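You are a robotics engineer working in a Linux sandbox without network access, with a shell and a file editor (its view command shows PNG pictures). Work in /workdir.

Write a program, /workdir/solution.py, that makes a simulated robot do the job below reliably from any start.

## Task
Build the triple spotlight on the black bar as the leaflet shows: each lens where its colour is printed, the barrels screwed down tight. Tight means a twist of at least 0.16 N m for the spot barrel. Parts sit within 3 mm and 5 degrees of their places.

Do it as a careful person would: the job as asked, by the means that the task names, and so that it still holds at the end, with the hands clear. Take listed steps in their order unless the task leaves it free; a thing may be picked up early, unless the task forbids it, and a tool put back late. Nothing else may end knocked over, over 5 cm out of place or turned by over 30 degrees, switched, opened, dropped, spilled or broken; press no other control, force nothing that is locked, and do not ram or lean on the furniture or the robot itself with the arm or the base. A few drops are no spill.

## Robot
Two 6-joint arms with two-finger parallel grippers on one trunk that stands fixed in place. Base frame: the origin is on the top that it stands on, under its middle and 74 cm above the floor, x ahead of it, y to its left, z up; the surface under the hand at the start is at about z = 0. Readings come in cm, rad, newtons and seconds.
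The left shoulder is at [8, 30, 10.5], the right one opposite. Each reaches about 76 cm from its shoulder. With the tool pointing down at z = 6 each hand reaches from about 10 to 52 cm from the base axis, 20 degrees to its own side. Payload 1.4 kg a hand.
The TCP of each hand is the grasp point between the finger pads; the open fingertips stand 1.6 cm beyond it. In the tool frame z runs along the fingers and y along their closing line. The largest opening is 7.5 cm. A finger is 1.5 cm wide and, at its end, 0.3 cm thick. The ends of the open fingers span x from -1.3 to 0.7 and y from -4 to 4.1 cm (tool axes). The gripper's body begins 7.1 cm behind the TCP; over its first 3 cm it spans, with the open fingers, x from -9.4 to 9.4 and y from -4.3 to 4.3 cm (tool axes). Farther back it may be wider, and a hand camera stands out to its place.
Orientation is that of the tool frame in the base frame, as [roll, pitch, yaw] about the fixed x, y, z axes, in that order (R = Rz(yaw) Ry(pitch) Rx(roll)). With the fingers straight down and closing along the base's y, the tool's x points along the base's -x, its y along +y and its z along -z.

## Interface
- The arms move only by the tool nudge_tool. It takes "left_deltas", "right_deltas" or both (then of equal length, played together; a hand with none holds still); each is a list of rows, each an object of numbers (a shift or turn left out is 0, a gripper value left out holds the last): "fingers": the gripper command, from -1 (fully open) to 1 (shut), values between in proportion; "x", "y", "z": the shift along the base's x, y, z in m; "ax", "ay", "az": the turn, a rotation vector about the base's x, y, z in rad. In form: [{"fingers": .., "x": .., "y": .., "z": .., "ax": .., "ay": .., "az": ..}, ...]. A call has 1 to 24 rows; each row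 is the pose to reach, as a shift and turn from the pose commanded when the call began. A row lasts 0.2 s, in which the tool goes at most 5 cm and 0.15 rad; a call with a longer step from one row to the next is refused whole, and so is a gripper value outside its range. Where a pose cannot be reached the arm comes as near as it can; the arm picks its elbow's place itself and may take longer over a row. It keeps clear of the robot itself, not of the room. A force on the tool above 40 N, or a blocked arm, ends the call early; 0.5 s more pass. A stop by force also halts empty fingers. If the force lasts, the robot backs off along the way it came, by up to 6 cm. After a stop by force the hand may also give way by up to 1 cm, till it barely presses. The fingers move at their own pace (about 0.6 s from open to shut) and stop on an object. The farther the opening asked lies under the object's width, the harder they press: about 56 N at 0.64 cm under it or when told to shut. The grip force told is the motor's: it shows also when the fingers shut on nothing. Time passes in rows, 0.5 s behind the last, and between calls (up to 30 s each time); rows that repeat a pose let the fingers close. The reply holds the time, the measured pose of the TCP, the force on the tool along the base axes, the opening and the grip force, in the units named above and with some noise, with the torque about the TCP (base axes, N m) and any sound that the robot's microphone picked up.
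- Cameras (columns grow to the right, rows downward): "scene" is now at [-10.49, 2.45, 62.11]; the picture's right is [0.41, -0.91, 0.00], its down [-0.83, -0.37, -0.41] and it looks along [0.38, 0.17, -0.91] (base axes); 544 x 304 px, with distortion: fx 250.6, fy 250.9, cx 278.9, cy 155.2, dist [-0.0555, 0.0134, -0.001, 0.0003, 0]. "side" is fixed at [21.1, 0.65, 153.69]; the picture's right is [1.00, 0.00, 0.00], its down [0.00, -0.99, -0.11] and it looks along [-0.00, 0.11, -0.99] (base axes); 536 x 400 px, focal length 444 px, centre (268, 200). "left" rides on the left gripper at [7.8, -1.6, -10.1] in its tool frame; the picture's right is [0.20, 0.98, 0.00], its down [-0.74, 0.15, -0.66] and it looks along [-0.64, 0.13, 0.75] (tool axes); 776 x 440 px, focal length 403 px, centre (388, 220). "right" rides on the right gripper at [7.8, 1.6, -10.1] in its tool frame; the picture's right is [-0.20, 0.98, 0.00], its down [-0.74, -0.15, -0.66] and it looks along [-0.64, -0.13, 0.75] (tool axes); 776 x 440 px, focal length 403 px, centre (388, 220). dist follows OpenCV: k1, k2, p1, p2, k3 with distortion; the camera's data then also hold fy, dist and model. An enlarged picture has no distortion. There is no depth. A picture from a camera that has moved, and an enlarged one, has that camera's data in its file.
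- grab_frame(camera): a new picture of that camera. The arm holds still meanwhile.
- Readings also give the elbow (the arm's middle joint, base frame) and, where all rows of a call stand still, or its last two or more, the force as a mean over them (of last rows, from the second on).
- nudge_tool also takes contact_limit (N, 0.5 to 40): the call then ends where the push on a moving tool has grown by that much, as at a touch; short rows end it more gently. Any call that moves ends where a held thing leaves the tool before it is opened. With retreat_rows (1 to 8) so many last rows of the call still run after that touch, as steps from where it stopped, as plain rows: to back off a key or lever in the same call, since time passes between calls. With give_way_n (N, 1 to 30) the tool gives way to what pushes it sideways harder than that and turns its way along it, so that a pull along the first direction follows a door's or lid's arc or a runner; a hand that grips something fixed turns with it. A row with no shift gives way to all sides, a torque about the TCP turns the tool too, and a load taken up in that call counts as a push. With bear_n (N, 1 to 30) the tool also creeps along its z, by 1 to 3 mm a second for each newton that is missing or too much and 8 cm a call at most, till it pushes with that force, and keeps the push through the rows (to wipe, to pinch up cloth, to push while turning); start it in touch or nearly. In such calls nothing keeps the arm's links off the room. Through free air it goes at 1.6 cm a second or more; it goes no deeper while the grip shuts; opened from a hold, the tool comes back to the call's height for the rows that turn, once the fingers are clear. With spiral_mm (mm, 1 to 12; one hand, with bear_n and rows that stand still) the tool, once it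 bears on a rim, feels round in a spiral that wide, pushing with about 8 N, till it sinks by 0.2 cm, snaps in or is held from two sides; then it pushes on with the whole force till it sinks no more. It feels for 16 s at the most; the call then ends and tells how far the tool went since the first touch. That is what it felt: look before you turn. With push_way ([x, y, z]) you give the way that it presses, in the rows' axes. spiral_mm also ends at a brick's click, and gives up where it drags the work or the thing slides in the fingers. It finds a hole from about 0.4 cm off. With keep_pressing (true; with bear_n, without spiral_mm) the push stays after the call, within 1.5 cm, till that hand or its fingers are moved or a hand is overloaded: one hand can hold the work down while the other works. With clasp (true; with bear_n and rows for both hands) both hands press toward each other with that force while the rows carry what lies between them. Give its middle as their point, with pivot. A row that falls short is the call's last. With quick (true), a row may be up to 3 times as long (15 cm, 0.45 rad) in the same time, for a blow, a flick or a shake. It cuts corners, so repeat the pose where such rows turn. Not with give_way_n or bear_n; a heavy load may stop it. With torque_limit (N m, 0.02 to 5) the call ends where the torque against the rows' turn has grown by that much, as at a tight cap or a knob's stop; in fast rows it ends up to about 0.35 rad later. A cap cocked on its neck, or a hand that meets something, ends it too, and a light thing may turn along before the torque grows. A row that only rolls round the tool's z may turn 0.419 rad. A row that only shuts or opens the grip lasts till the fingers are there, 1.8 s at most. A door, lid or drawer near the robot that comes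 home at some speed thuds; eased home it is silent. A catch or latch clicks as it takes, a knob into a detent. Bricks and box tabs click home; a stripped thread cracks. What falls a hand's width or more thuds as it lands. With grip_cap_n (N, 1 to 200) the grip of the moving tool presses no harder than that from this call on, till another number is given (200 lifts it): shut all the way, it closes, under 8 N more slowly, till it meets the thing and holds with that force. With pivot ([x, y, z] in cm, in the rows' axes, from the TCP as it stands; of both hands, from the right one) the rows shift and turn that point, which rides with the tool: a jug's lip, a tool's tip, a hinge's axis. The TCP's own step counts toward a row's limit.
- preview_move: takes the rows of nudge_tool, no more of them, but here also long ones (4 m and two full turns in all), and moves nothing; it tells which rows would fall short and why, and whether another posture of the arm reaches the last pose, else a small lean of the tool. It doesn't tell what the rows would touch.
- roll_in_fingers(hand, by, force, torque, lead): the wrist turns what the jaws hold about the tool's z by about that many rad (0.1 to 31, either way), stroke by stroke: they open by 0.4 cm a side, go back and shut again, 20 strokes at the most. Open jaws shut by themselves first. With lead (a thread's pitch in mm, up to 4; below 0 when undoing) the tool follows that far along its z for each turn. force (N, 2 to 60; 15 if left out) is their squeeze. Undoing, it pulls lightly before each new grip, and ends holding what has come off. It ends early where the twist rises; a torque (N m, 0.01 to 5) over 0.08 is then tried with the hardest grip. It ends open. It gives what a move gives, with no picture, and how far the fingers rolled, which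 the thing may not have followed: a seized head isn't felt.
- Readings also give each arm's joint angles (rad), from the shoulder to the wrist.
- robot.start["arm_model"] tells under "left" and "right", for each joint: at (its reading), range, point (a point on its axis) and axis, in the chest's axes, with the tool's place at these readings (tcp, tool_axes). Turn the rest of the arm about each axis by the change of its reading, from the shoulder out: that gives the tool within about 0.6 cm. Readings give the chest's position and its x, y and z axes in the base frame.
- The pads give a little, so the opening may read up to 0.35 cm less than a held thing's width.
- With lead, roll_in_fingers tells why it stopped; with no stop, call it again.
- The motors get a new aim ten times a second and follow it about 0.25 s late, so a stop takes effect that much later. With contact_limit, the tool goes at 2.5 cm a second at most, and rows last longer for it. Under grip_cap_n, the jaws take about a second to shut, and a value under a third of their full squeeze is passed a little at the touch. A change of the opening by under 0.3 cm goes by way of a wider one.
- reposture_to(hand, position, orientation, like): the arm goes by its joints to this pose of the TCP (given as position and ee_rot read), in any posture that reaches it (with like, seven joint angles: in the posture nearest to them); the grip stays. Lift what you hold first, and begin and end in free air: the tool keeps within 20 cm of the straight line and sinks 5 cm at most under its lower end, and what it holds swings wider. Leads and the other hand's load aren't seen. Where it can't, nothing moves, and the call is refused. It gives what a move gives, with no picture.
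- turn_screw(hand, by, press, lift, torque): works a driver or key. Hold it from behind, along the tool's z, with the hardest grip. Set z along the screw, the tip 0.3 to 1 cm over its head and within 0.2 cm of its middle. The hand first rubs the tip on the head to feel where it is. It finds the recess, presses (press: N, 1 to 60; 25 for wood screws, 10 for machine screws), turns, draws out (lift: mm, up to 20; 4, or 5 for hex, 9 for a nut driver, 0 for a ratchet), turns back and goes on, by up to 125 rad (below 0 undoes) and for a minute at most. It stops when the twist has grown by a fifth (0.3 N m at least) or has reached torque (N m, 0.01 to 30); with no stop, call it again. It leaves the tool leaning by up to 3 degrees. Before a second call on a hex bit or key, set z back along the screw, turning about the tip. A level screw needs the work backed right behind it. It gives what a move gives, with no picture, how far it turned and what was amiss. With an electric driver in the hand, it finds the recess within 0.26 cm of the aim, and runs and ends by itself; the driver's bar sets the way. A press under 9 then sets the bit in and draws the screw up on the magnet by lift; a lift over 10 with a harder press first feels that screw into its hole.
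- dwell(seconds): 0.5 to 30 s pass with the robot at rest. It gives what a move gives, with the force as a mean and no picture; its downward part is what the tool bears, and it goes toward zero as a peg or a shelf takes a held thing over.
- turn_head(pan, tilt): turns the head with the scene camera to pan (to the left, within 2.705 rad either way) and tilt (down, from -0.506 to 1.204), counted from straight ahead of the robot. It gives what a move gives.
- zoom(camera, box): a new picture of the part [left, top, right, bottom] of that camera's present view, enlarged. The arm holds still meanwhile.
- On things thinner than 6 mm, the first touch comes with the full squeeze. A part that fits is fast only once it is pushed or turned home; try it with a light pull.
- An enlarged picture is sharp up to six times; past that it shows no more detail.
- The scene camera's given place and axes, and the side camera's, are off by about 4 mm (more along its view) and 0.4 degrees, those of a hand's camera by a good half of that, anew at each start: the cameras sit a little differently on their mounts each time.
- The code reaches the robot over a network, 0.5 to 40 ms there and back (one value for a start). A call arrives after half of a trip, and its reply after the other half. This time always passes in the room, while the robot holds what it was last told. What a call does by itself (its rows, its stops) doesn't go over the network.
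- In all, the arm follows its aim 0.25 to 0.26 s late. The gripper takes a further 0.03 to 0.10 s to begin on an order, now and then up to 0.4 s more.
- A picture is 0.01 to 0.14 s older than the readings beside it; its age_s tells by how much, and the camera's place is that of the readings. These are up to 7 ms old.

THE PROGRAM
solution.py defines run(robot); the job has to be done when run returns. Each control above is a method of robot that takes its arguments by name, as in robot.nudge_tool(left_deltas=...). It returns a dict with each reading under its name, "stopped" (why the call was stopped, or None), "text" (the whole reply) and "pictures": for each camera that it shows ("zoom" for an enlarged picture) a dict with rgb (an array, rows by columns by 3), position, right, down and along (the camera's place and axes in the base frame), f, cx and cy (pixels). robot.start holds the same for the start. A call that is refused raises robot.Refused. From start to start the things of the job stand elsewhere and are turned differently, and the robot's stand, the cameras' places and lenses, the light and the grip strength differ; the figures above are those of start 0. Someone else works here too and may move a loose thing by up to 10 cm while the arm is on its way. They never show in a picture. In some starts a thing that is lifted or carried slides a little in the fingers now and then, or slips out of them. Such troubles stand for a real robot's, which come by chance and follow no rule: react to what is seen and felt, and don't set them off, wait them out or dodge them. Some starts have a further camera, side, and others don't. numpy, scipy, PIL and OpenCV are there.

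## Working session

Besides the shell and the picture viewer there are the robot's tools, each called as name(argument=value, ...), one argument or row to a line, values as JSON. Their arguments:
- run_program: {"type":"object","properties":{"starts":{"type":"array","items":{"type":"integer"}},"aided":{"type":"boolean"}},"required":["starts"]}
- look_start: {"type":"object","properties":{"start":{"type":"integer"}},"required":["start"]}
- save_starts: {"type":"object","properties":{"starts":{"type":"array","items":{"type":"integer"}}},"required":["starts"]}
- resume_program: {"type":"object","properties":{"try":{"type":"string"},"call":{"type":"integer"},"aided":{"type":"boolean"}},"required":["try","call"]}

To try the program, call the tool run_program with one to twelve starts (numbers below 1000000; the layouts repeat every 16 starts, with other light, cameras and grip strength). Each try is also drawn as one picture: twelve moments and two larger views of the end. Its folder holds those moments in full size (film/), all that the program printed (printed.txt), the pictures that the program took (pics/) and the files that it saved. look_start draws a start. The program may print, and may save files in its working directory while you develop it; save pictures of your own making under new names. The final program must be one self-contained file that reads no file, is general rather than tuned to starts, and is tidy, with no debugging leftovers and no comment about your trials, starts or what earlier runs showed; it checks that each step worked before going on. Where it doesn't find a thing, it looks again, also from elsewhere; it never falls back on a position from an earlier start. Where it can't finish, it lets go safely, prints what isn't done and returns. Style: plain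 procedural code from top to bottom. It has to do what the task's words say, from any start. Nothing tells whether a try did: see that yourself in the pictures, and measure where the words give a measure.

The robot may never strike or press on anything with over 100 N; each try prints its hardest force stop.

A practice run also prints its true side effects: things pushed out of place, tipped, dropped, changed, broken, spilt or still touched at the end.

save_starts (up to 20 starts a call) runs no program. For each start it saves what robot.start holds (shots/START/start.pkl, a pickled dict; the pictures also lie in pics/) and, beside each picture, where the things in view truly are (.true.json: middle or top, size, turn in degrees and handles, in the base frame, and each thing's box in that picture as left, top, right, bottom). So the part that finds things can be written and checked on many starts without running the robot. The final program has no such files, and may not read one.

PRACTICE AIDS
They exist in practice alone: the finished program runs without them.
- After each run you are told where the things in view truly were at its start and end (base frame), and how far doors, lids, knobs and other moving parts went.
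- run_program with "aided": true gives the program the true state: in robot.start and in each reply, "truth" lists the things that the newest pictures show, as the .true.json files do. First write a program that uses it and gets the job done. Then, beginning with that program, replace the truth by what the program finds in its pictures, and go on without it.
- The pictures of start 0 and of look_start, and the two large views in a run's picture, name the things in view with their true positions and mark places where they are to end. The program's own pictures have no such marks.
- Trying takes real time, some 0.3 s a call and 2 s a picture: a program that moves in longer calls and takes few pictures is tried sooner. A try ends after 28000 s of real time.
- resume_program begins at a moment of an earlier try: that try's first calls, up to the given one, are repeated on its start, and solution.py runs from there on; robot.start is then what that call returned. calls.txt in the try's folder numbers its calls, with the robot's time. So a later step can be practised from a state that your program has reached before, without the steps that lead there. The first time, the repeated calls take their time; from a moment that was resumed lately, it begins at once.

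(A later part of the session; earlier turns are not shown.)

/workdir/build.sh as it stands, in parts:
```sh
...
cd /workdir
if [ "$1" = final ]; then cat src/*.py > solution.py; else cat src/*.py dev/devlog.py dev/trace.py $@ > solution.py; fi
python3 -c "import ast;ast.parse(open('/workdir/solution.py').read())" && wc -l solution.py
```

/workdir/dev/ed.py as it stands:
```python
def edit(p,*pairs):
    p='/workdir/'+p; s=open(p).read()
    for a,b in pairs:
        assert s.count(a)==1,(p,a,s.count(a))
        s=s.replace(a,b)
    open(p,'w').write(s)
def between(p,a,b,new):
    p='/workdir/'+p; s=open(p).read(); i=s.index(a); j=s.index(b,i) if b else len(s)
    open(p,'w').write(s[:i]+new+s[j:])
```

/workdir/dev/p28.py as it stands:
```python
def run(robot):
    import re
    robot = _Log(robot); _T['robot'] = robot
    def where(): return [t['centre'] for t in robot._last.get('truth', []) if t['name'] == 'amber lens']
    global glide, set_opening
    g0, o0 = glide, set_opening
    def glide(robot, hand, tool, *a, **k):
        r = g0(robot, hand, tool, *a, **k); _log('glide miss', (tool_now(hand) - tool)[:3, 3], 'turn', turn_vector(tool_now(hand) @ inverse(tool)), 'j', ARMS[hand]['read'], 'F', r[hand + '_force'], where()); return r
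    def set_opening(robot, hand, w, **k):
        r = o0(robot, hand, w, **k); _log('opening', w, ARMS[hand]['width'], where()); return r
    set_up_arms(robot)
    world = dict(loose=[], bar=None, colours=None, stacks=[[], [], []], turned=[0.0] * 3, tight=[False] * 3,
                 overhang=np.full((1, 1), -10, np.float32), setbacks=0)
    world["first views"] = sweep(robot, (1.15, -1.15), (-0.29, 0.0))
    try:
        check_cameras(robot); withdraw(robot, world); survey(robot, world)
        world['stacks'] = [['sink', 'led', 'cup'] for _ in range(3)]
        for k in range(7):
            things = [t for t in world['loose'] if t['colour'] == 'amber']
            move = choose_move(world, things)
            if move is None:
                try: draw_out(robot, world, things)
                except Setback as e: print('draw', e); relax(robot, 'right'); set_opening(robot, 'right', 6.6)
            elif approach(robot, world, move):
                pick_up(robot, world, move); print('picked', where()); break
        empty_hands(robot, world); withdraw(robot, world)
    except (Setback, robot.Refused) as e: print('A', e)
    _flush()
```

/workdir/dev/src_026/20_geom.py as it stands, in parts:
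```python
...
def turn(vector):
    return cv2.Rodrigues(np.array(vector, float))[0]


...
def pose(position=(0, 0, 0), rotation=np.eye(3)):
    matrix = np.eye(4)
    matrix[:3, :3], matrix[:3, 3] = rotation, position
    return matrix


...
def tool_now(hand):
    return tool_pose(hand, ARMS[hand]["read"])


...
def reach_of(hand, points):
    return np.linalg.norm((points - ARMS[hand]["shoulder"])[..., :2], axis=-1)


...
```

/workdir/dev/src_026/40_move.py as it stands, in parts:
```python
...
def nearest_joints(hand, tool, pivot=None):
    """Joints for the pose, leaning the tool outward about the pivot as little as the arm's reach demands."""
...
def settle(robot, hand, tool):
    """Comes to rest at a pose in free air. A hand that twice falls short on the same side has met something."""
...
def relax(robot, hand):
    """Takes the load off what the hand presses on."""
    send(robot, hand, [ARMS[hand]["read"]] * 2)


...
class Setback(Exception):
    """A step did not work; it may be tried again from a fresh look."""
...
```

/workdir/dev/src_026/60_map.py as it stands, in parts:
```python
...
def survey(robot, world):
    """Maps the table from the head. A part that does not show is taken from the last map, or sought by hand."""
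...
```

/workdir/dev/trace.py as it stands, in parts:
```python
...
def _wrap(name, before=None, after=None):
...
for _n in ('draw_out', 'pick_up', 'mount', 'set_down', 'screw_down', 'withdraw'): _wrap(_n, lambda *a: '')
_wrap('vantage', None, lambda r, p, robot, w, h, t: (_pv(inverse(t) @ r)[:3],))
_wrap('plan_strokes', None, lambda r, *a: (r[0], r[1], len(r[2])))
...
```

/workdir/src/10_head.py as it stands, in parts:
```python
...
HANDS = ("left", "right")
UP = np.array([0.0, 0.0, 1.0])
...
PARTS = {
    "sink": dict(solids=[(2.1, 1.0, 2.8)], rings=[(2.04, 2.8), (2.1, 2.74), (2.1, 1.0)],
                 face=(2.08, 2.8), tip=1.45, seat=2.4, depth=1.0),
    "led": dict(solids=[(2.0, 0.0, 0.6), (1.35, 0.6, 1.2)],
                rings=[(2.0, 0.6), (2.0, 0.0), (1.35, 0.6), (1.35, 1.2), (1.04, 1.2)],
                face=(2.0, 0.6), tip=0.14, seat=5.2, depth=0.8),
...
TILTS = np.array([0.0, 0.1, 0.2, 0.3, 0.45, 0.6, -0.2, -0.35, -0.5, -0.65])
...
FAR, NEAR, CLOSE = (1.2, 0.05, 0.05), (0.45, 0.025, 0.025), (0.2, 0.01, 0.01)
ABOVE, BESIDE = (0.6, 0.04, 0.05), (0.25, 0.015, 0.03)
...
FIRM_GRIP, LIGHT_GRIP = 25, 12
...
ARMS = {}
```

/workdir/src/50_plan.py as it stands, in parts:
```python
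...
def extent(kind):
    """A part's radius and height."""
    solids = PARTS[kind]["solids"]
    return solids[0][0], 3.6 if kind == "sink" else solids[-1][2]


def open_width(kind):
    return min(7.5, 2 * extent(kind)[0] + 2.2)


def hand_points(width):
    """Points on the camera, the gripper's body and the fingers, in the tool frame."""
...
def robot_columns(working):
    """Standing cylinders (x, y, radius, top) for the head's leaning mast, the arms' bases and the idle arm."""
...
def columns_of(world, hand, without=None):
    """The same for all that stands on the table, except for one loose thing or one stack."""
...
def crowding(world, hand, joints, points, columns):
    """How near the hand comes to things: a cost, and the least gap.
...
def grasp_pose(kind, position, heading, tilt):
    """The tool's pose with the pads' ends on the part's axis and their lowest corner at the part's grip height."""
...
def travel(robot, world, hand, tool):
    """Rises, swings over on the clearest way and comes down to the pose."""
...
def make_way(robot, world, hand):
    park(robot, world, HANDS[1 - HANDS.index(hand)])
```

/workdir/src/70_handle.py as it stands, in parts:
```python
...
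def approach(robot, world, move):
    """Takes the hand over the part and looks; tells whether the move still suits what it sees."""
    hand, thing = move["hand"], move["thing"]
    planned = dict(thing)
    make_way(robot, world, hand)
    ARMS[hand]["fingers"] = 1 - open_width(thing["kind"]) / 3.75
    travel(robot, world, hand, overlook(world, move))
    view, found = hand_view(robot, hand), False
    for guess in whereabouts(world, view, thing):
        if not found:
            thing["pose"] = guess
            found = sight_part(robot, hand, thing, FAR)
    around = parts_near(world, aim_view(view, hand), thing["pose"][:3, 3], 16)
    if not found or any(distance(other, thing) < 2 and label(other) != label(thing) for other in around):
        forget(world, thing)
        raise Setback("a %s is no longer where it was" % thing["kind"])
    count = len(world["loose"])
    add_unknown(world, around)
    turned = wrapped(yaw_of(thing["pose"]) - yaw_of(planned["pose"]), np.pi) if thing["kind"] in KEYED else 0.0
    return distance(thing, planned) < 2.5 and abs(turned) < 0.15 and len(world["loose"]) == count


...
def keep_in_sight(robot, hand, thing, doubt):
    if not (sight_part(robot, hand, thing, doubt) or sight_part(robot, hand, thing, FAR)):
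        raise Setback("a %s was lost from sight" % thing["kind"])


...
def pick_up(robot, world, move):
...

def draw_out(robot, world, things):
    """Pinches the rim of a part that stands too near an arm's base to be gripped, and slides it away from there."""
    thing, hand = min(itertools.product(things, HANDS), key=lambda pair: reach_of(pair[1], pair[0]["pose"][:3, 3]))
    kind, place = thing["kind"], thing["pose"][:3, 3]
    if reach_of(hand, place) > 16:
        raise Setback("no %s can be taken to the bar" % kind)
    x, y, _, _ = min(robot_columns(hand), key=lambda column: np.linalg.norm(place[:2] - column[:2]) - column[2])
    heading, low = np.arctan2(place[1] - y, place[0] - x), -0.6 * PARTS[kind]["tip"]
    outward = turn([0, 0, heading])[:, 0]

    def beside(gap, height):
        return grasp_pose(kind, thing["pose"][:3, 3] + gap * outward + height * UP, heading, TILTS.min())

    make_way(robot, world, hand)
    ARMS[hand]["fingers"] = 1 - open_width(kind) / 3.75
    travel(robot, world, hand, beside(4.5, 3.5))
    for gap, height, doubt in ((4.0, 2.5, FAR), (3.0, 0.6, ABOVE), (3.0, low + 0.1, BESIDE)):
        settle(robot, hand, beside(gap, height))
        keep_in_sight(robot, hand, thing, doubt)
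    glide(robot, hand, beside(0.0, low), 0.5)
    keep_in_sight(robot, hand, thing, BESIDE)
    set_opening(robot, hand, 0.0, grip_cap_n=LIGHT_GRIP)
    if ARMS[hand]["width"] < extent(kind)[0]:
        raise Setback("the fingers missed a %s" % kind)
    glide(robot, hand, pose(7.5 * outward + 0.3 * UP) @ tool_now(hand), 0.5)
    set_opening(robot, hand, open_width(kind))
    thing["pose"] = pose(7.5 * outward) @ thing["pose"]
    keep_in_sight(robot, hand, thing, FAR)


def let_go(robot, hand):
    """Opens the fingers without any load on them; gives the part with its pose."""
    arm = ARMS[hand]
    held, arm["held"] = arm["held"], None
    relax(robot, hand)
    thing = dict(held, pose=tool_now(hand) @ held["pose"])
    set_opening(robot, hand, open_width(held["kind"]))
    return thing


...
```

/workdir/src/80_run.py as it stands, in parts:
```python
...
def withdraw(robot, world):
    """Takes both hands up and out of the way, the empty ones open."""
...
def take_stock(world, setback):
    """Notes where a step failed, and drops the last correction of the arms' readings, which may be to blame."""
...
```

run_program(
  starts=[171,187,203],
  aided=true,
)

```text
start 171: the program ran to its end; ended at 114 s after 78 calls; force stops 0; side effects: none; picture: runs/028_start171/film.png
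truly, at the start (base frame, cm): ceiling bar middle [22.4, -11.0, 1.7], turned -83.0 degrees; heat sink middle [35.5, -0.7, 1.8], turned 163.0 degrees; led module middle [11.0, 12.1, 0.6], turned 126.0 degrees; reflector cup middle [10.3, 4.2, 1.2], turned 125.0 degrees; amber lens middle [0.9, -19.5, 0.6], turned 1.0 degrees; heat sink middle [-4.1, 22.2, 1.8], turned -32.0 degrees; reflector cup middle [31.5, 11.9, 1.2], turned -84.0 degrees; white lens middle [25.5, -52.9, 0.6], turned 24.0 degrees; heat sink middle [26.9, 34.4, 1.8], turned -130.0 degrees; led module middle [28.5, 24.2, 0.6], turned 96.0 degrees; reflector cup middle [22.7, 17.2, 1.2], turned 36.0 degrees; blue lens middle [36.3, -15.7, 0.6], turned 91.0 degrees; spot barrel middle [35.1, -28.3, 3.5], turned 31.0 degrees; spot barrel middle [41.6, -48.4, 3.5], turned 31.0 degrees; spot barrel middle [8.7, -44.8, 3.5], turned -135.0 degrees; supply carton middle [54.5, 39.5, 4.5], turned -93.0 degrees
truly, at the end (base frame, cm): ceiling bar middle [22.4, -11.0, 1.7], turned -83.0 degrees; heat sink middle [35.5, -0.7, 1.8], turned 163.0 degrees; led module middle [11.0, 12.1, 0.6], turned 126.0 degrees; reflector cup middle [10.3, 4.2, 1.2], turned 125.0 degrees; amber lens middle [0.9, -19.5, 0.6], turned 1.0 degrees; heat sink middle [-4.1, 22.2, 1.8], turned -32.0 degrees; led module middle [24.9, 43.4, 0.6], turned -116.0 degrees; reflector cup middle [31.5, 11.9, 1.2], turned -84.0 degrees; white lens middle [25.5, -52.9, 0.6], turned 24.0 degrees; heat sink middle [26.9, 34.4, 1.8], turned -130.0 degrees; led module middle [28.5, 24.2, 0.6], turned 96.0 degrees; reflector cup middle [22.7, 17.2, 1.2], turned 36.0 degrees; blue lens middle [36.3, -15.7, 0.6], turned 91.0 degrees; spot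 barrel middle [35.1, -28.3, 3.5], turned 31.0 degrees; spot barrel middle [41.6, -48.4, 3.5], turned 31.0 degrees; spot barrel middle [8.7, -44.8, 3.5], turned -135.0 degrees
draw the right hand is held up short of its place
draw the right hand is held up short of its place
draw the right hand is held up short of its place
draw the right hand is held up short of its place
draw the right arm was stopped: stopped in row 5 (right hand): the arm was blocked (forearm on the robot's body); the commanded pose is now the measured one
draw the right hand is held up short of its place

start 187: the program ran to its end; ended at 53 s after 43 calls; force stops 0; side effects: none; picture: runs/028_start187/film.png
truly, at the start (base frame, cm): ceiling bar middle [22.4, -11.0, 1.7], turned -83.0 degrees; heat sink middle [35.5, -0.7, 1.8], turned 163.0 degrees; led module middle [11.0, 12.1, 0.6], turned 126.0 degrees; reflector cup middle [10.3, 4.2, 1.2], turned 125.0 degrees; amber lens middle [0.9, -19.5, 0.6], turned 1.0 degrees; heat sink middle [-4.1, 22.2, 1.8], turned -32.0 degrees; led module middle [24.9, 43.4, 0.6], turned -116.0 degrees; reflector cup middle [31.5, 11.9, 1.2], turned -84.0 degrees; white lens middle [25.5, -52.9, 0.6], turned 24.0 degrees; heat sink middle [26.9, 34.4, 1.8], turned -130.0 degrees; led module middle [28.5, 24.2, 0.6], turned 96.0 degrees; reflector cup middle [22.7, 17.2, 1.2], turned 36.0 degrees; blue lens middle [36.3, -15.7, 0.6], turned 91.0 degrees; spot barrel middle [35.1, -28.3, 3.5], turned 31.0 degrees; spot barrel middle [41.6, -48.4, 3.5], turned 31.0 degrees; spot barrel middle [8.7, -44.8, 3.5], turned -135.0 degrees
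truly, at the end (base frame, cm): ceiling bar middle [22.4, -11.0, 1.7], turned -83.0 degrees; heat sink middle [35.5, -0.7, 1.8], turned 163.0 degrees; led module middle [11.0, 12.1, 0.6], turned 126.0 degrees; reflector cup middle [10.3, 4.2, 1.2], turned 125.0 degrees; amber lens middle [0.9, -19.5, 0.6], turned 1.0 degrees; heat sink middle [-4.1, 22.2, 1.8], turned -32.0 degrees; led module middle [24.9, 43.4, 0.6], turned -116.0 degrees; reflector cup middle [31.5, 11.9, 1.2], turned -84.0 degrees; white lens middle [25.5, -52.9, 0.6], turned 24.0 degrees; heat sink middle [26.9, 34.4, 1.8], turned -130.0 degrees; led module middle [28.5, 24.2, 0.6], turned 96.0 degrees; reflector cup middle [22.7, 17.2, 1.2], turned 36.0 degrees; blue lens middle [36.3, -15.7, 0.6], turned 91.0 degrees; spot barrel middle [35.1, -28.3, 3.5], turned 31.0 degrees; spot barrel middle [41.6, -48.4, 3.5], turned 31.0 degrees; spot barrel middle [8.7, -44.8, 3.5], turned -135.0 degrees
A a lens is no longer where it was

start 203: the program ran to its end; ended at 115 s after 80 calls; force stops 0; side effects: none; picture: runs/028_start203/film.png
truly, at the start (base frame, cm): ceiling bar middle [22.4, -11.0, 1.7], turned -83.0 degrees; heat sink middle [35.5, -0.7, 1.8], turned 163.0 degrees; led module middle [11.0, 12.1, 0.6], turned 126.0 degrees; reflector cup middle [10.3, 4.2, 1.2], turned 125.0 degrees; amber lens middle [0.9, -19.5, 0.6], turned 1.0 degrees; heat sink middle [-4.1, 22.2, 1.8], turned -32.0 degrees; led module middle [24.9, 43.4, 0.6], turned -116.0 degrees; reflector cup middle [31.5, 11.9, 1.2], turned -84.0 degrees; white lens middle [25.5, -52.9, 0.6], turned 24.0 degrees; heat sink middle [26.9, 34.4, 1.8], turned -130.0 degrees; led module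 middle [28.5, 24.2, 0.6], turned 96.0 degrees; reflector cup middle [22.7, 17.2, 1.2], turned 36.0 degrees; blue lens middle [36.3, -15.7, 0.6], turned 91.0 degrees; spot barrel middle [35.1, -28.3, 3.5], turned 31.0 degrees; spot barrel middle [41.6, -48.4, 3.5], turned 31.0 degrees; spot barrel middle [8.7, -44.8, 3.5], turned -135.0 degrees
truly, at the end (base frame, cm): ceiling bar middle [22.4, -11.0, 1.7], turned -83.0 degrees; heat sink middle [35.5, -0.7, 1.8], turned 163.0 degrees; led module middle [11.0, 12.1, 0.6], turned 126.0 degrees; reflector cup middle [10.3, 4.2, 1.2], turned 125.0 degrees; amber lens middle [0.9, -19.5, 0.6], turned 1.0 degrees; heat sink middle [-4.1, 22.2, 1.8], turned -32.0 degrees; led module middle [24.9, 43.4, 0.6], turned -116.0 degrees; reflector cup middle [31.5, 11.9, 1.2], turned -84.0 degrees; white lens middle [25.5, -52.9, 0.6], turned 24.0 degrees; heat sink middle [26.9, 34.4, 1.8], turned -130.0 degrees; led module middle [28.5, 24.2, 0.6], turned 96.0 degrees; reflector cup middle [22.7, 17.2, 1.2], turned 36.0 degrees; blue lens middle [36.3, -15.7, 0.6], turned 91.0 degrees; spot barrel middle [35.1, -28.3, 3.5], turned 31.0 degrees; spot barrel middle [41.6, -48.4, 3.5], turned 31.0 degrees; spot barrel middle [8.7, -44.8, 3.5], turned -135.0 degrees
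draw the right hand is held up short of its place
draw the right hand is held up short of its place
draw the right hand is held up short of its place
draw the right hand is held up short of its place
draw the right hand is held up short of its place
draw the right hand is held up short of its place
```

```bash
cd /workdir/runs; for s in 171 187 203; do echo == $s; cut -c1-230 028_start$s/trace.txt | grep -v calibrate | head -32; done; cat ../dev/calls.py
```

```text
== 171
   7  glide miss [-0.47 -0.02  0.19] turn [-0.   -0.05 -0.  ] j [-0.   -0.08  1.71  1.46  0.    0.  ] F [2.3, -2.6, 2.5] [[0.9, -19.5, 0.6]]
   9  glide miss [-0.43 -0.05  0.24] turn [-0.   -0.05  0.  ] j [ 0.   -0.08  1.71  1.46  0.   -0.  ] F [2.7, 1.4, 1.4] [[0.9, -19.5, 0.6]]
  10  withdraw 
  16  survey 
  39  survey [bar 0.97] ['blue', 'white', 'amber'] [ 225.8 -114.1   -0.     0.     0.    97. ] [('barrel', 34, -28), ('sink', -4, 22), ('barrel', 8, -45), ('barrel', 41, -48), ('lens', 1, -20), ('lens', 36, -16), ('sink', 35, -1),
  39  approach right ('lens', 'amber') at [  0.7 -19.5] seat 2 spot [ 26. -38.   0.] cost 17.1 tilt -0.65 head 2.49->4.06  t=23 real=65
  44   sight_part True [lens 0.62] change [ 41.1 -22.7   0.   -0.    0.   -0. ] bias [ 0.4 -0.1  0.   0.   0.  -6.9]
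  44  approach False
  44  draw_out 
  45   send right {} F [-1.3, -5.2, -1.4] M [-0.05, -0.07, -0.06]  ["right hand out of reach, approached as far as the arm can: row 14 (row 14: the arm would meet the robot's body; short by 1.2 cm and 0.017 rad)", 'the right forea
  46   send right {} F [-1.1, -2.4, 2.6] M [-0.11, -0.1, -0.03]  ["right hand out of reach, approached as far as the arm can: row 3 (row 3: the arm would meet the robot's body; short by 1.1 cm and 0.105 rad)", 'the right forearm l
  47   send right {} F [-1.4, -4.0, 2.7] M [-0.13, -0.05, -0.05]  ["right hand out of reach, approached as far as the arm can: row 1 (row 1: the arm would meet the robot's body; short by 1.5 cm and 0.052 rad)", 'the right forearm 
  47   !! draw_out the right hand is held up short of its place []
  48  send right {} F [-1.3, -2.4, 0.1] M [-0.04, -0.07, -0.04]  ['the right forearm leant on something, up to 10 N']
  49  send right {} F [-1.8, -2.2, 0.6] M [-0.02, -0.04, -0.06]  ['the right forearm leant on something, up to 7 N']
  49  opening 6.6 6.6 [[0.9, -19.5, 0.6]]
  49  draw_out 
  50   send right {} F [-1.9, -6.0, -1.5] M [-0.16, -0.11, -0.04]  ["right hand out of reach, approached as far as the arm can: row 5 (row 5: the arm would meet the robot's body; short by 1.3 cm and 0.017 rad)", 'the right forearm
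  51   send right {} F [-1.5, -2.3, 3.5] M [-0.18, -0.03, 0.07]  ["right hand out of reach, approached as far as the arm can: row 3 (row 3: the arm would meet the robot's body; short by 1.2 cm and 0.087 rad)", 'the right forearm l
  52   send right {} F [-0.4, -2.2, 3.4] M [-0.21, -0.06, -0.04]  ["right hand out of reach, approached as far as the arm can: row 1 (row 1: the arm would meet the robot's body; short by 1.2 cm and 0.07 rad)", 'the right forearm l
  52   !! draw_out the right hand is held up short of its place []
  53  send right {} F [-1.1, -0.7, 1.4] M [-0.11, -0.05, 0.01]  ['the right forearm leant on something, up to 12 N']
  54  send right {} F [-2.1, -1.5, 1.0] M [-0.15, -0.05, 0.02]  ['the right forearm leant on something, up to 7 N']
  54  opening 6.6 6.6 [[0.9, -19.5, 0.6]]
  54  draw_out 
  55   send right {} F [-0.2, -5.3, -0.7] M [-0.14, -0.04, -0.02]  ["right hand out of reach, approached as far as the arm can: row 5 (row 5: the arm would meet the robot's body; short by 1.5 cm and 0.017 rad)", 'the right forearm
  56   send right {} F [0.5, -4.7, -2.1] M [-0.13, -0.04, -0.03]  ["right hand out of reach, approached as far as the arm can: row 1 (row 1: the arm would meet the robot's body; short by 1.2 cm and 0.017 rad)", 'the right forearm 
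  57   send right {} F [-0.7, -5.4, -1.6] M [-0.16, -0.08, -0.03]  ["right hand out of reach, approached as far as the arm can: row 1 (row 1: the arm would meet the robot's body; short by 1.2 cm and 0.052 rad)", 'the right forearm
  57   !! draw_out the right hand is held up short of its place []
  58  send right {} F [-1.3, -4.3, -2.0] M [-0.09, -0.07, -0.05]  ['the right forearm leant on something, up to 12 N']
  59  send right {} F [-1.4, -4.3, -0.3] M [-0.12, -0.07, -0.03]  ['the right forearm leant on something, up to 8 N']
  59  opening 6.6 6.6 [[0.9, -19.5, 0.6]]
== 187
   7  glide miss [-0.29 -0.06  0.29] turn [-0.   -0.05 -0.  ] j [-0.   -0.07  1.7   1.47  0.    0.  ] F [3.0, -0.5, 1.4] [[0.9, -19.5, 0.6]]
   9  glide miss [-0.2   0.    0.21] turn [-0.   -0.06 -0.  ] j [ 0.   -0.08  1.71  1.45  0.    0.  ] F [2.3, 1.9, 1.1] [[0.9, -19.5, 0.6]]
  10  withdraw 
  16  survey 
  39  survey [bar 0.98] ['blue', 'white', 'amber'] [ 230.4 -113.9   -0.     0.     0.    97.1] [('barrel', 35, -28), ('barrel', 8, -45), ('barrel', 42, -48), ('sink', -4, 22), ('lens', 1, -20), ('lens', 37, -16), ('sink', 27, 34),
  39  approach right ('lens', 'amber') at [  1.1 -19.8] seat 2 spot None cost 22.7 tilt 0 head 2.75->6.02  t=23 real=65
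  43   sight_part False [lens 0.41] change [0. 0. 0. 0. 0. 0.] bias [0. 0. 0. 0. 0. 0.]
  43   !! approach a lens is no longer where it was []
== 203
   7  glide miss [-0.27  0.04  0.3 ] turn [-0.   -0.05 -0.01] j [ 0.   -0.07  1.7   1.47  0.    0.01] F [2.7, -1.4, 2.1] [[0.9, -19.5, 0.6]]
   9  glide miss [-0.33  0.05  0.19] turn [-0.   -0.06 -0.  ] j [ 0.   -0.08  1.71  1.45  0.    0.  ] F [1.8, 0.5, 1.8] [[0.9, -19.5, 0.6]]
  10  withdraw 
  16  survey 
  39  survey [bar 0.97] ['blue', 'white', 'amber'] [ 221.1 -113.7   -0.     0.     0.    96.6] [('barrel', 34, -28), ('barrel', 8, -44), ('sink', -4, 22), ('barrel', 40, -48), ('lens', 1, -19), ('lens', 35, -16), ('led', 25, 42), 
  39  approach right ('lens', 'amber') at [  0.5 -19.2] seat 2 spot None cost 14.6 tilt -0.5 head 2.49->2.75  t=23 real=60
  44   sight_part True [lens 0.71] change [ 42.2 -29.3   0.   -0.   -0.   -0. ] bias [-0.2  0.3  0.   0.   0.  -8.3]
  44  approach False
  44  draw_out 
  45   send right {} F [0.0, -4.6, -2.8] M [-0.07, -0.08, 0.0]  ["right hand out of reach, approached as far as the arm can: row 12 (row 12: the arm would meet the robot's body; short by 1.0 cm and 0.017 rad)", 'the right forearm 
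  46   send right {} F [-1.6, -2.9, 2.5] M [0.03, -0.06, -0.07]  ["right hand out of reach, approached as far as the arm can: row 3 (row 3: the arm would meet the robot's body; short by 0.6 cm and 0.052 rad)", 'the right forearm l
  47   send right {} F [-1.8, -2.7, 3.8] M [-0.02, -0.03, -0.03]  ["right hand out of reach, approached as far as the arm can: row 1 (row 1: the arm would meet the robot's body; short by 1.3 cm and 0.07 rad)", 'the right forearm l
  47   !! draw_out the right hand is held up short of its place []
  48  send right {} F [-1.6, -1.6, 1.3] M [-0.06, -0.02, -0.01]  ['the right forearm leant on something, up to 11 N']
  49  send right {} F [-1.4, -2.8, 0.9] M [0.03, -0.03, -0.06]  ['the right forearm leant on something, up to 6 N']
  49  opening 6.6 6.61 [[0.9, -19.5, 0.6]]
  49  draw_out 
  50   send right {} F [1.0, -3.2, -1.0] M [-0.13, -0.02, -0.01]  ["right hand out of reach, approached as far as the arm can: row 5 (row 5: the arm would meet the robot's body; short by 1.2 cm and 0.035 rad)", 'the right forearm 
  51   send right {} F [0.6, -4.0, 0.8] M [-0.03, -0.06, -0.04]  ["right hand out of reach, approached as far as the arm can: row 3 (row 3: the arm would meet the robot's body; short by 0.4 cm and 0.035 rad)", 'the right forearm l
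  52   send right {} F [0.9, -2.2, 1.0] M [-0.02, -0.02, 0.01]  ["right hand out of reach, approached as far as the arm can: row 1 (row 1: the arm would meet the robot's body; short by 1.3 cm and 0.087 rad)", 'the right forearm le
  52   !! draw_out the right hand is held up short of its place []
  53  send right {} F [1.2, -2.8, 0.2] M [0.03, -0.03, -0.03]  ['the right forearm leant on something, up to 10 N']
  54  send right {} F [1.0, -2.7, -0.5] M [-0.03, -0.04, -0.03]  ['the right forearm leant on something, up to 6 N']
  54  opening 6.6 6.61 [[0.9, -19.5, 0.6]]
  54  draw_out 
  55   send right {} F [1.5, -4.3, -0.9] M [-0.11, -0.03, -0.02]  ["right hand out of reach, approached as far as the arm can: row 6 (row 6: the arm would meet the robot's body; short by 1.2 cm and 0.052 rad)", 'the right forearm 
  56   send right {} F [-0.8, -2.4, 3.1] M [-0.12, -0.06, -0.04]  ["right hand out of reach, approached as far as the arm can: row 3 (row 3: the arm would meet the robot's body; short by 0.7 cm and 0.052 rad)", 'the right forearm 
  57   send right {} F [-0.1, -1.7, 3.7] M [-0.07, -0.05, -0.02]  ["right hand out of reach, approached as far as the arm can: row 1 (row 1: the arm would meet the robot's body; short by 1.2 cm and 0.087 rad)", 'the right forearm 
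  57   !! draw_out the right hand is held up short of its place []
  58  send right {} F [-0.4, -1.9, 1.7] M [-0.08, -0.04, -0.07]  ['the right forearm leant on something, up to 11 N']
  59  send right {} F [0.3, -1.2, 1.8] M [-0.06, 0.0, 0.0]  ['the right forearm leant on something, up to 8 N']
  59  opening 6.6 6.61 [[0.9, -19.5, 0.6]]
import sys; sys.path.insert(0,'/workdir/dev')
from vis import *
np.set_printoptions(precision=2,suppress=True,linewidth=220)
log=readlog('/workdir/runs/'+sys.argv[1]+'/log.pkl')
for i in range(int(sys.argv[2]),int(sys.argv[3])+1):
    n,k,r=log[i]
    for h in ('left','right'):
        if h+'_deltas' in k:
            e=k[h+'_deltas'][-1]; j=np.array(r[h+'_joint angles'])[[0,1,3,4,5,6]]
            print(i,h[0],len(k[h+'_deltas']),'ask',np.array([e['x'],e['y'],e['z']])*100,'pos',np.array(r[h+'_position']),'j',j.round(3).tolist(),'F',r[h+'_force'],'w',r[h+'_grip_width'],'OOR' if 'out of reach' in r['text'] else '',r['stopped'] or '')
```

View /workdir/runs/028_start171/film.png

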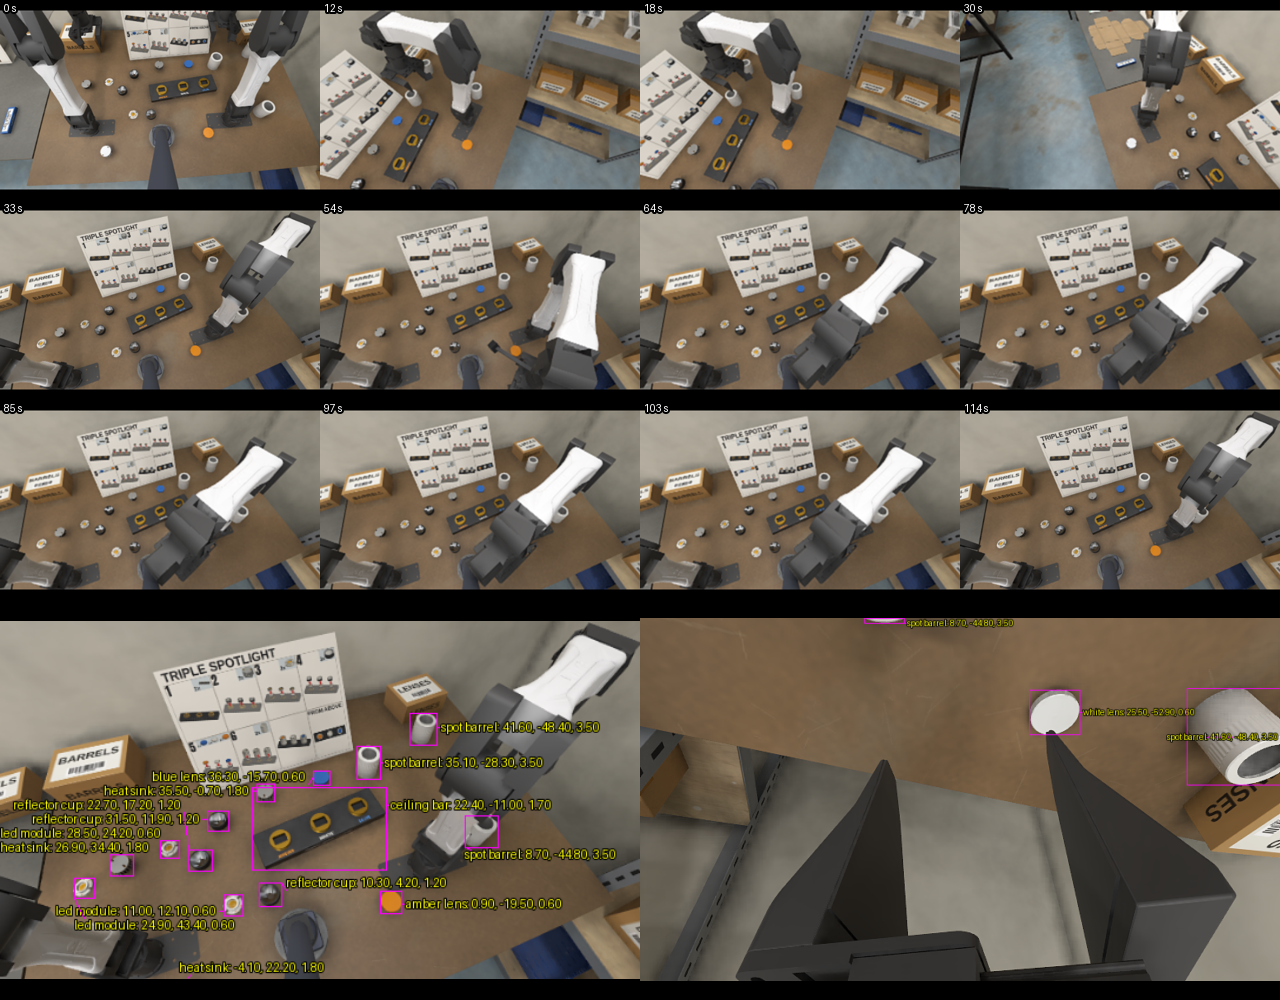

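```bash
cd /workdir; python3 dev/calls.py 028_start171 39 50; python3 dev/calls.py 028_start187 39 43; grep -A8 "approach.*\[-[0-9]" runs/026_start107/trace.txt | cut -c1-200 | head -24; cat mont.py; ls runs/028_start171/*.jpg runs/028_start187/*.jpg
```

```text
40 r 24 ask [ 8.06  7.81 -1.24] pos [ 24.45 -38.19  16.26] j [-0.194, -0.332, 1.953, 1.456, 1.576, -1.557] F [-0.3, -0.8, 0.8] w 6.6  
41 r 24 ask [-28.28  24.22  -1.07] pos [ -4.26 -14.23  14.18] j [2.395, -0.272, 1.998, 1.478, 1.583, -1.496] F [1.5, -1.1, -1.7] w 6.6  
42 r 20 ask [ 3.02 -5.47 -4.14] pos [ -2.24 -18.6   10.57] j [2.368, -0.028, 2.049, 1.459, 1.691, -0.094] F [-1.1, -0.9, 0.8] w 6.6  
45 r 24 ask [ 4.47  2.22 -4.82] pos [  2.3  -15.26  15.88] j [1.909, -0.243, 1.915, 1.517, 1.651, -0.017] F [-1.3, -5.2, -1.4] w 6.6 OOR 
46 r 17 ask [  1.19  -2.51 -10.31] pos [  2.53 -15.27  15.27] j [1.888, -0.246, 1.941, 1.494, 1.644, -0.019] F [-1.1, -2.4, 2.6] w 6.6 OOR 
47 r 17 ask [ 0.78 -2.61 -9.75] pos [  2.52 -15.28  15.26] j [1.888, -0.246, 1.941, 1.494, 1.644, -0.019] F [-1.4, -4.0, 2.7] w 6.6 OOR 
48 r 2 ask [-0.02 -0.31  0.79] pos [  2.4  -15.34  15.34] j [1.885, -0.248, 1.939, 1.497, 1.628, -0.035] F [-1.3, -2.4, 0.1] w 6.6  
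49 r 3 ask [0. 0. 0.] pos [  2.4  -15.35  15.34] j [1.885, -0.248, 1.939, 1.497, 1.627, -0.035] F [-1.8, -2.2, 0.6] w 6.6  
50 r 15 ask [ 0.38 -1.9  -9.58] pos [  2.5  -15.88  15.47] j [1.876, -0.225, 1.929, 1.534, 1.616, -0.04] F [-1.9, -6.0, -1.5] w 6.6 OOR 
40 r 24 ask [-2.94 28.38 -1.67] pos [ 12.24 -17.75  15.53] j [1.232, -0.419, 2.025, 1.463, 1.583, -0.368] F [2.0, 1.3, 1.7] w 6.6  
41 r 15 ask [-11.46  -2.24  -4.51] pos [  1.19 -19.91  11.14] j [2.215, -0.496, 2.25, 1.384, 1.569, -0.532] F [-2.0, 0.8, 1.4] w 6.6  
 108  approach left ('sink', None) at [-4.4 22. ] seat 2 spot None cost 3.9 tilt -0.35 head 4.45->6.68  t=191 real=318
 114   sight_part False [sink -0.00] change [ 0. -0.  0.  0.  0. -0.] bias [ 1.7 -0.9  0.2 -0.1  0.1 -1.4]
 114   !! approach a sink is no longer where it was []
 114  withdraw 
 120  survey 
 143  survey [bar 0.94] ['blue', 'white', 'amber'] [ 224.  -106.4   -0.     0.     0.    97.3] [('barrel', 35, -28), ('barrel', 9, -44), ('barrel', 42, -48), ('sink', -12, 18), ('lens', 1, -19), ('len
 143  approach left ('sink', None) at [-11.8  17.6] seat 2 spot None cost 3.3 tilt 0 head 5.89->11.26  t=228 real=398
 147   sight_part True [sink 0.87] change [-1.6 -1.   0.  -0.   0.  -0.4] bias [ 1.6 -1.3  0.3 -0.2  0.1 -5.9]
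 147  approach True
 147  pick_up 
 149   sight_part True [sink 0.88,sink 0.92] change [-1.1  0.9 -0.   0.  -0.   0.2] bias [ 2.  -0.3  0.3 -0.2  0.1 -6.7]
 151   sight_part True [sink 0.95] change [-0.1 -0.4  0.   0.  -0.  -0. ] bias [ 2.1 -0.1  0.3 -0.2  0.1 -6.8]
 152   grip True 4.08
 153  mount 
 156   measure [sink 0.92,bar 0.91] rel [-0.7 -1.2 50.3  0.4 -0.9 -0.2] inhand [-1.3  1.3  0.1  0.2  0.2 -0.1] bias [ 2.8 -0.9  1.6 -2.5  2.  -3.3]
import sys,cv2,numpy as np,os
def mont(files,out,cols=3,w=None,label=True):
    ims=[cv2.imread(f) if isinstance(f,str) else f for f in files]
    if w: ims=[cv2.resize(i,(w,int(i.shape[0]*w/i.shape[1])),interpolation=cv2.INTER_AREA if w<i.shape[1] else cv2.INTER_CUBIC) for i in ims]
    H=max(i.shape[0] for i in ims); W=max(i.shape[1] for i in ims)
    rows=(len(ims)+cols-1)//cols
    M=np.zeros((rows*H,cols*W,3),np.uint8)
    for k,i in enumerate(ims):
        i=i.copy()
        if label and isinstance(files[k],str): cv2.putText(i,os.path.basename(files[k])[:-4],(3,14),0,0.5,(0,255,255),1)
        M[k//cols*H:k//cols*H+i.shape[0],k%cols*W:k%cols*W+i.shape[1]]=i
    cv2.imwrite(out,M)
if __name__=='__main__':
    mont(sys.argv[4:],sys.argv[1],int(sys.argv[2]),int(sys.argv[3]) or None)
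runs/028_start171/o0008.jpg
runs/028_start171/o0010.jpg
runs/028_start171/o0039.jpg
runs/028_start171/o0044.jpg
runs/028_start187/o0008.jpg
runs/028_start187/o0010.jpg
runs/028_start187/o0039.jpg
runs/028_start187/o0043.jpg
```

```bash
cd /workdir; ls runs/027_start139/film; python3 mont.py /tmp/m.png 3 520 runs/028_start171/o0044.jpg runs/028_start187/o0043.jpg /tmp/l139_0.png /tmp/l139_2.png /tmp/l139_3.png /tmp/l139_4.png /tmp/l139_5.png /tmp/l139_7.png /tmp/l139_8.png
```

```text
00_0s.png
01_13s.png
02_21s.png
03_32s.png
04_45s.png
05_54s.png
06_70s.png
07_80s.png
08_92s.png
09_107s.png
10_115s.png
11_123s.png
```

View /tmp/m.png

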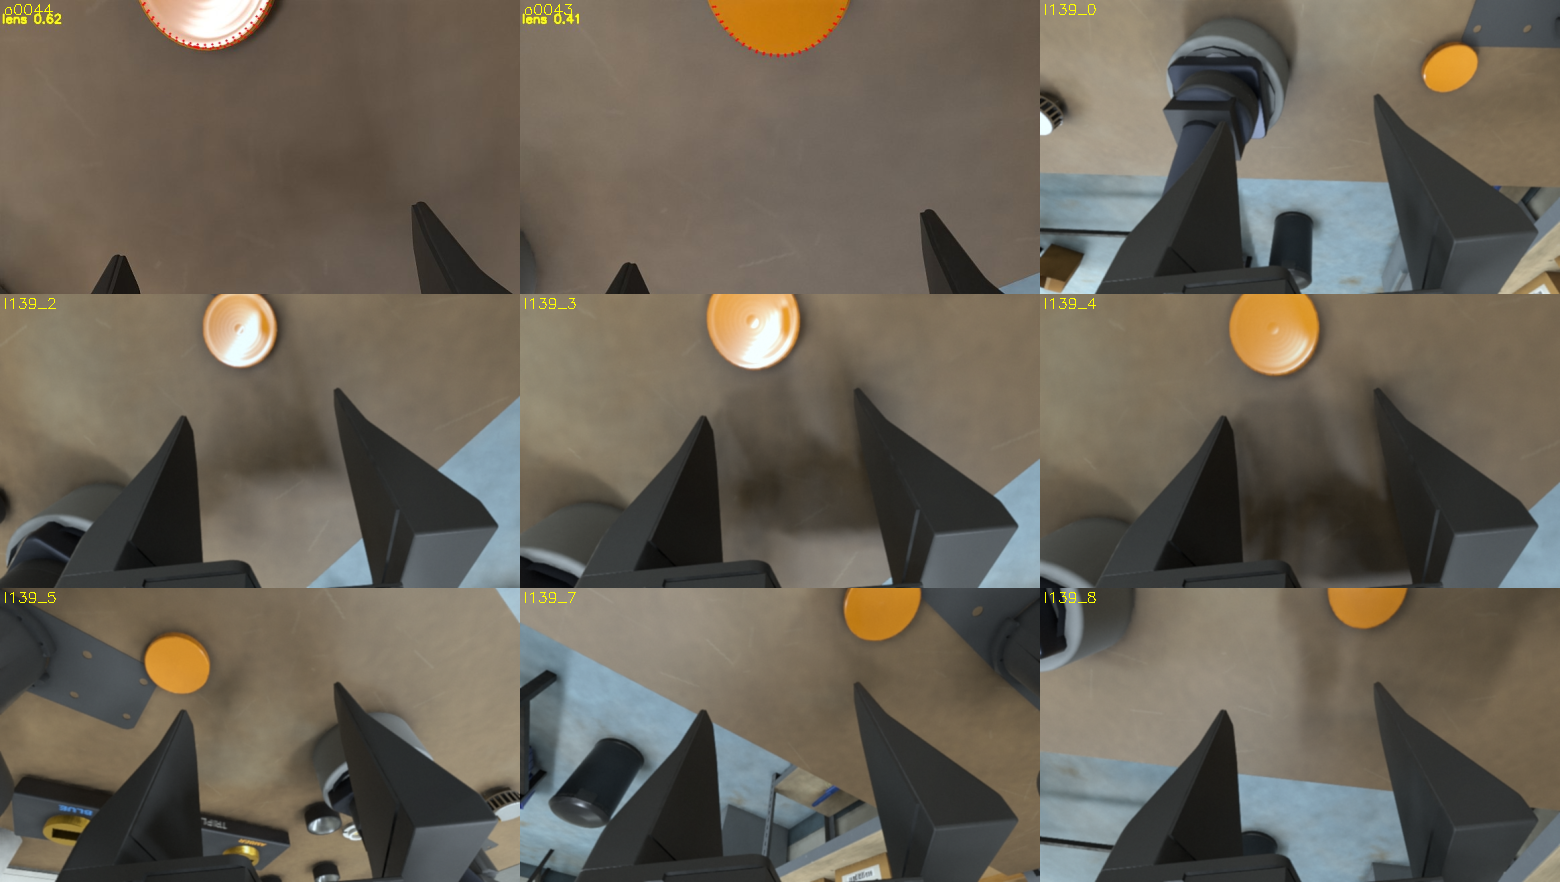

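```bash
cd /workdir/dev; python3 - <<'E'
from ed import *
between('src/70_handle.py','def draw_out(','def let_go(','''def way_out(world, hand, kind, place):
    """The heading that leads from a place away from the arm's base, turned a little to where there is more room."""
    x, y, _, _ = min(robot_columns(hand), key=lambda column: np.linalg.norm(place[:2] - column[:2]) - column[2])
    points, columns, options = hand_points(open_width(kind)), columns_of(world, hand), []
    for heading in np.arctan2(place[1] - y, place[0] - x) + np.array([-0.3, 0.0, 0.3]):
        tool = grasp_pose(kind, place + turn([0, 0, heading]) @ [9.0, 0, 3.0], heading, TILTS.min())
        options.append((crowding(world, hand, nearest_joints(hand, tool), points, columns)[1], heading))
    return max(options)[1]


def draw_out(robot, world, things):
    """Pinches the rim of a part that stands too near an arm's base to be gripped, and slides it away from there."""
    thing, hand = min(itertools.product(things, HANDS), key=lambda pair: reach_of(pair[1], pair[0]["pose"][:3, 3]))
    kind, place = thing["kind"], thing.get("mapped", thing["pose"])[:3, 3]
    if reach_of(hand, place) > 16:
        raise Setback("no %s can be taken to the bar" % kind)
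    heading, low = way_out(world, hand, kind, place), -0.6 * PARTS[kind]["tip"]
    outward = turn([0, 0, heading])[:, 0]

    def beside(gap, height):
        return grasp_pose(kind, thing["pose"][:3, 3] + gap * outward + height * UP, heading, TILTS.min())

    make_way(robot, world, hand)
    ARMS[hand]["fingers"] = 1 - open_width(kind) / 3.75
    travel(robot, world, hand, beside(5.0, 4.0))
    for gap, height, doubt in ((5.0, 3.0, FAR), (3.5, 0.6, ABOVE), (3.0, low + 0.1, BESIDE)):
        settle(robot, hand, beside(gap, height))
        keep_in_sight(robot, hand, thing, doubt)
    glide(robot, hand, beside(0.0, low), 0.5)
    keep_in_sight(robot, hand, thing, BESIDE)
    set_opening(robot, hand, 0.0, grip_cap_n=LIGHT_GRIP)
    if ARMS[hand]["width"] < extent(kind)[0]:
        raise Setback("the fingers missed a %s" % kind)
    glide(robot, hand, pose(7.5 * outward + 0.3 * UP) @ tool_now(hand), 0.5)
    set_opening(robot, hand, open_width(kind))
    thing["pose"] = pose(7.5 * outward) @ thing["pose"]
    keep_in_sight(robot, hand, thing, FAR)


''')
edit('src/70_handle.py',("    planned = dict(thing)\n","    planned, thing[\"mapped\"] = dict(thing), thing[\"pose\"]\n"))
edit('dev/trace.py',("_wrap('vantage'","_wrap('way_out', None, lambda r, *a: (r,))\n_wrap('vantage'"))
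edit('dev/p28.py',("""                try: draw_out(robot, world, things)
                except Setback as e: print('draw', e); relax(robot, 'right'); set_opening(robot, 'right', 6.6)
            elif approach(robot, world, move):
                pick_up(robot, world, move); print('picked', where()); break
""","""                try: draw_out(robot, world, things); continue
                except Setback as e: print('draw', e); relax(robot, 'right'); set_opening(robot, 'right', 6.6); break
            try:
                if approach(robot, world, move):
                    pick_up(robot, world, move); print('picked', where()); break
            except Setback as e:
                take_stock(world, e); withdraw(robot, world); world['stacks'] = [[], [], []]; survey(robot, world)
                world['stacks'] = [['sink', 'led', 'cup'] for _ in range(3)]
"""))
E
cd ..; ./build.sh dev/p28.py
```

```text
2007 solution.py
```

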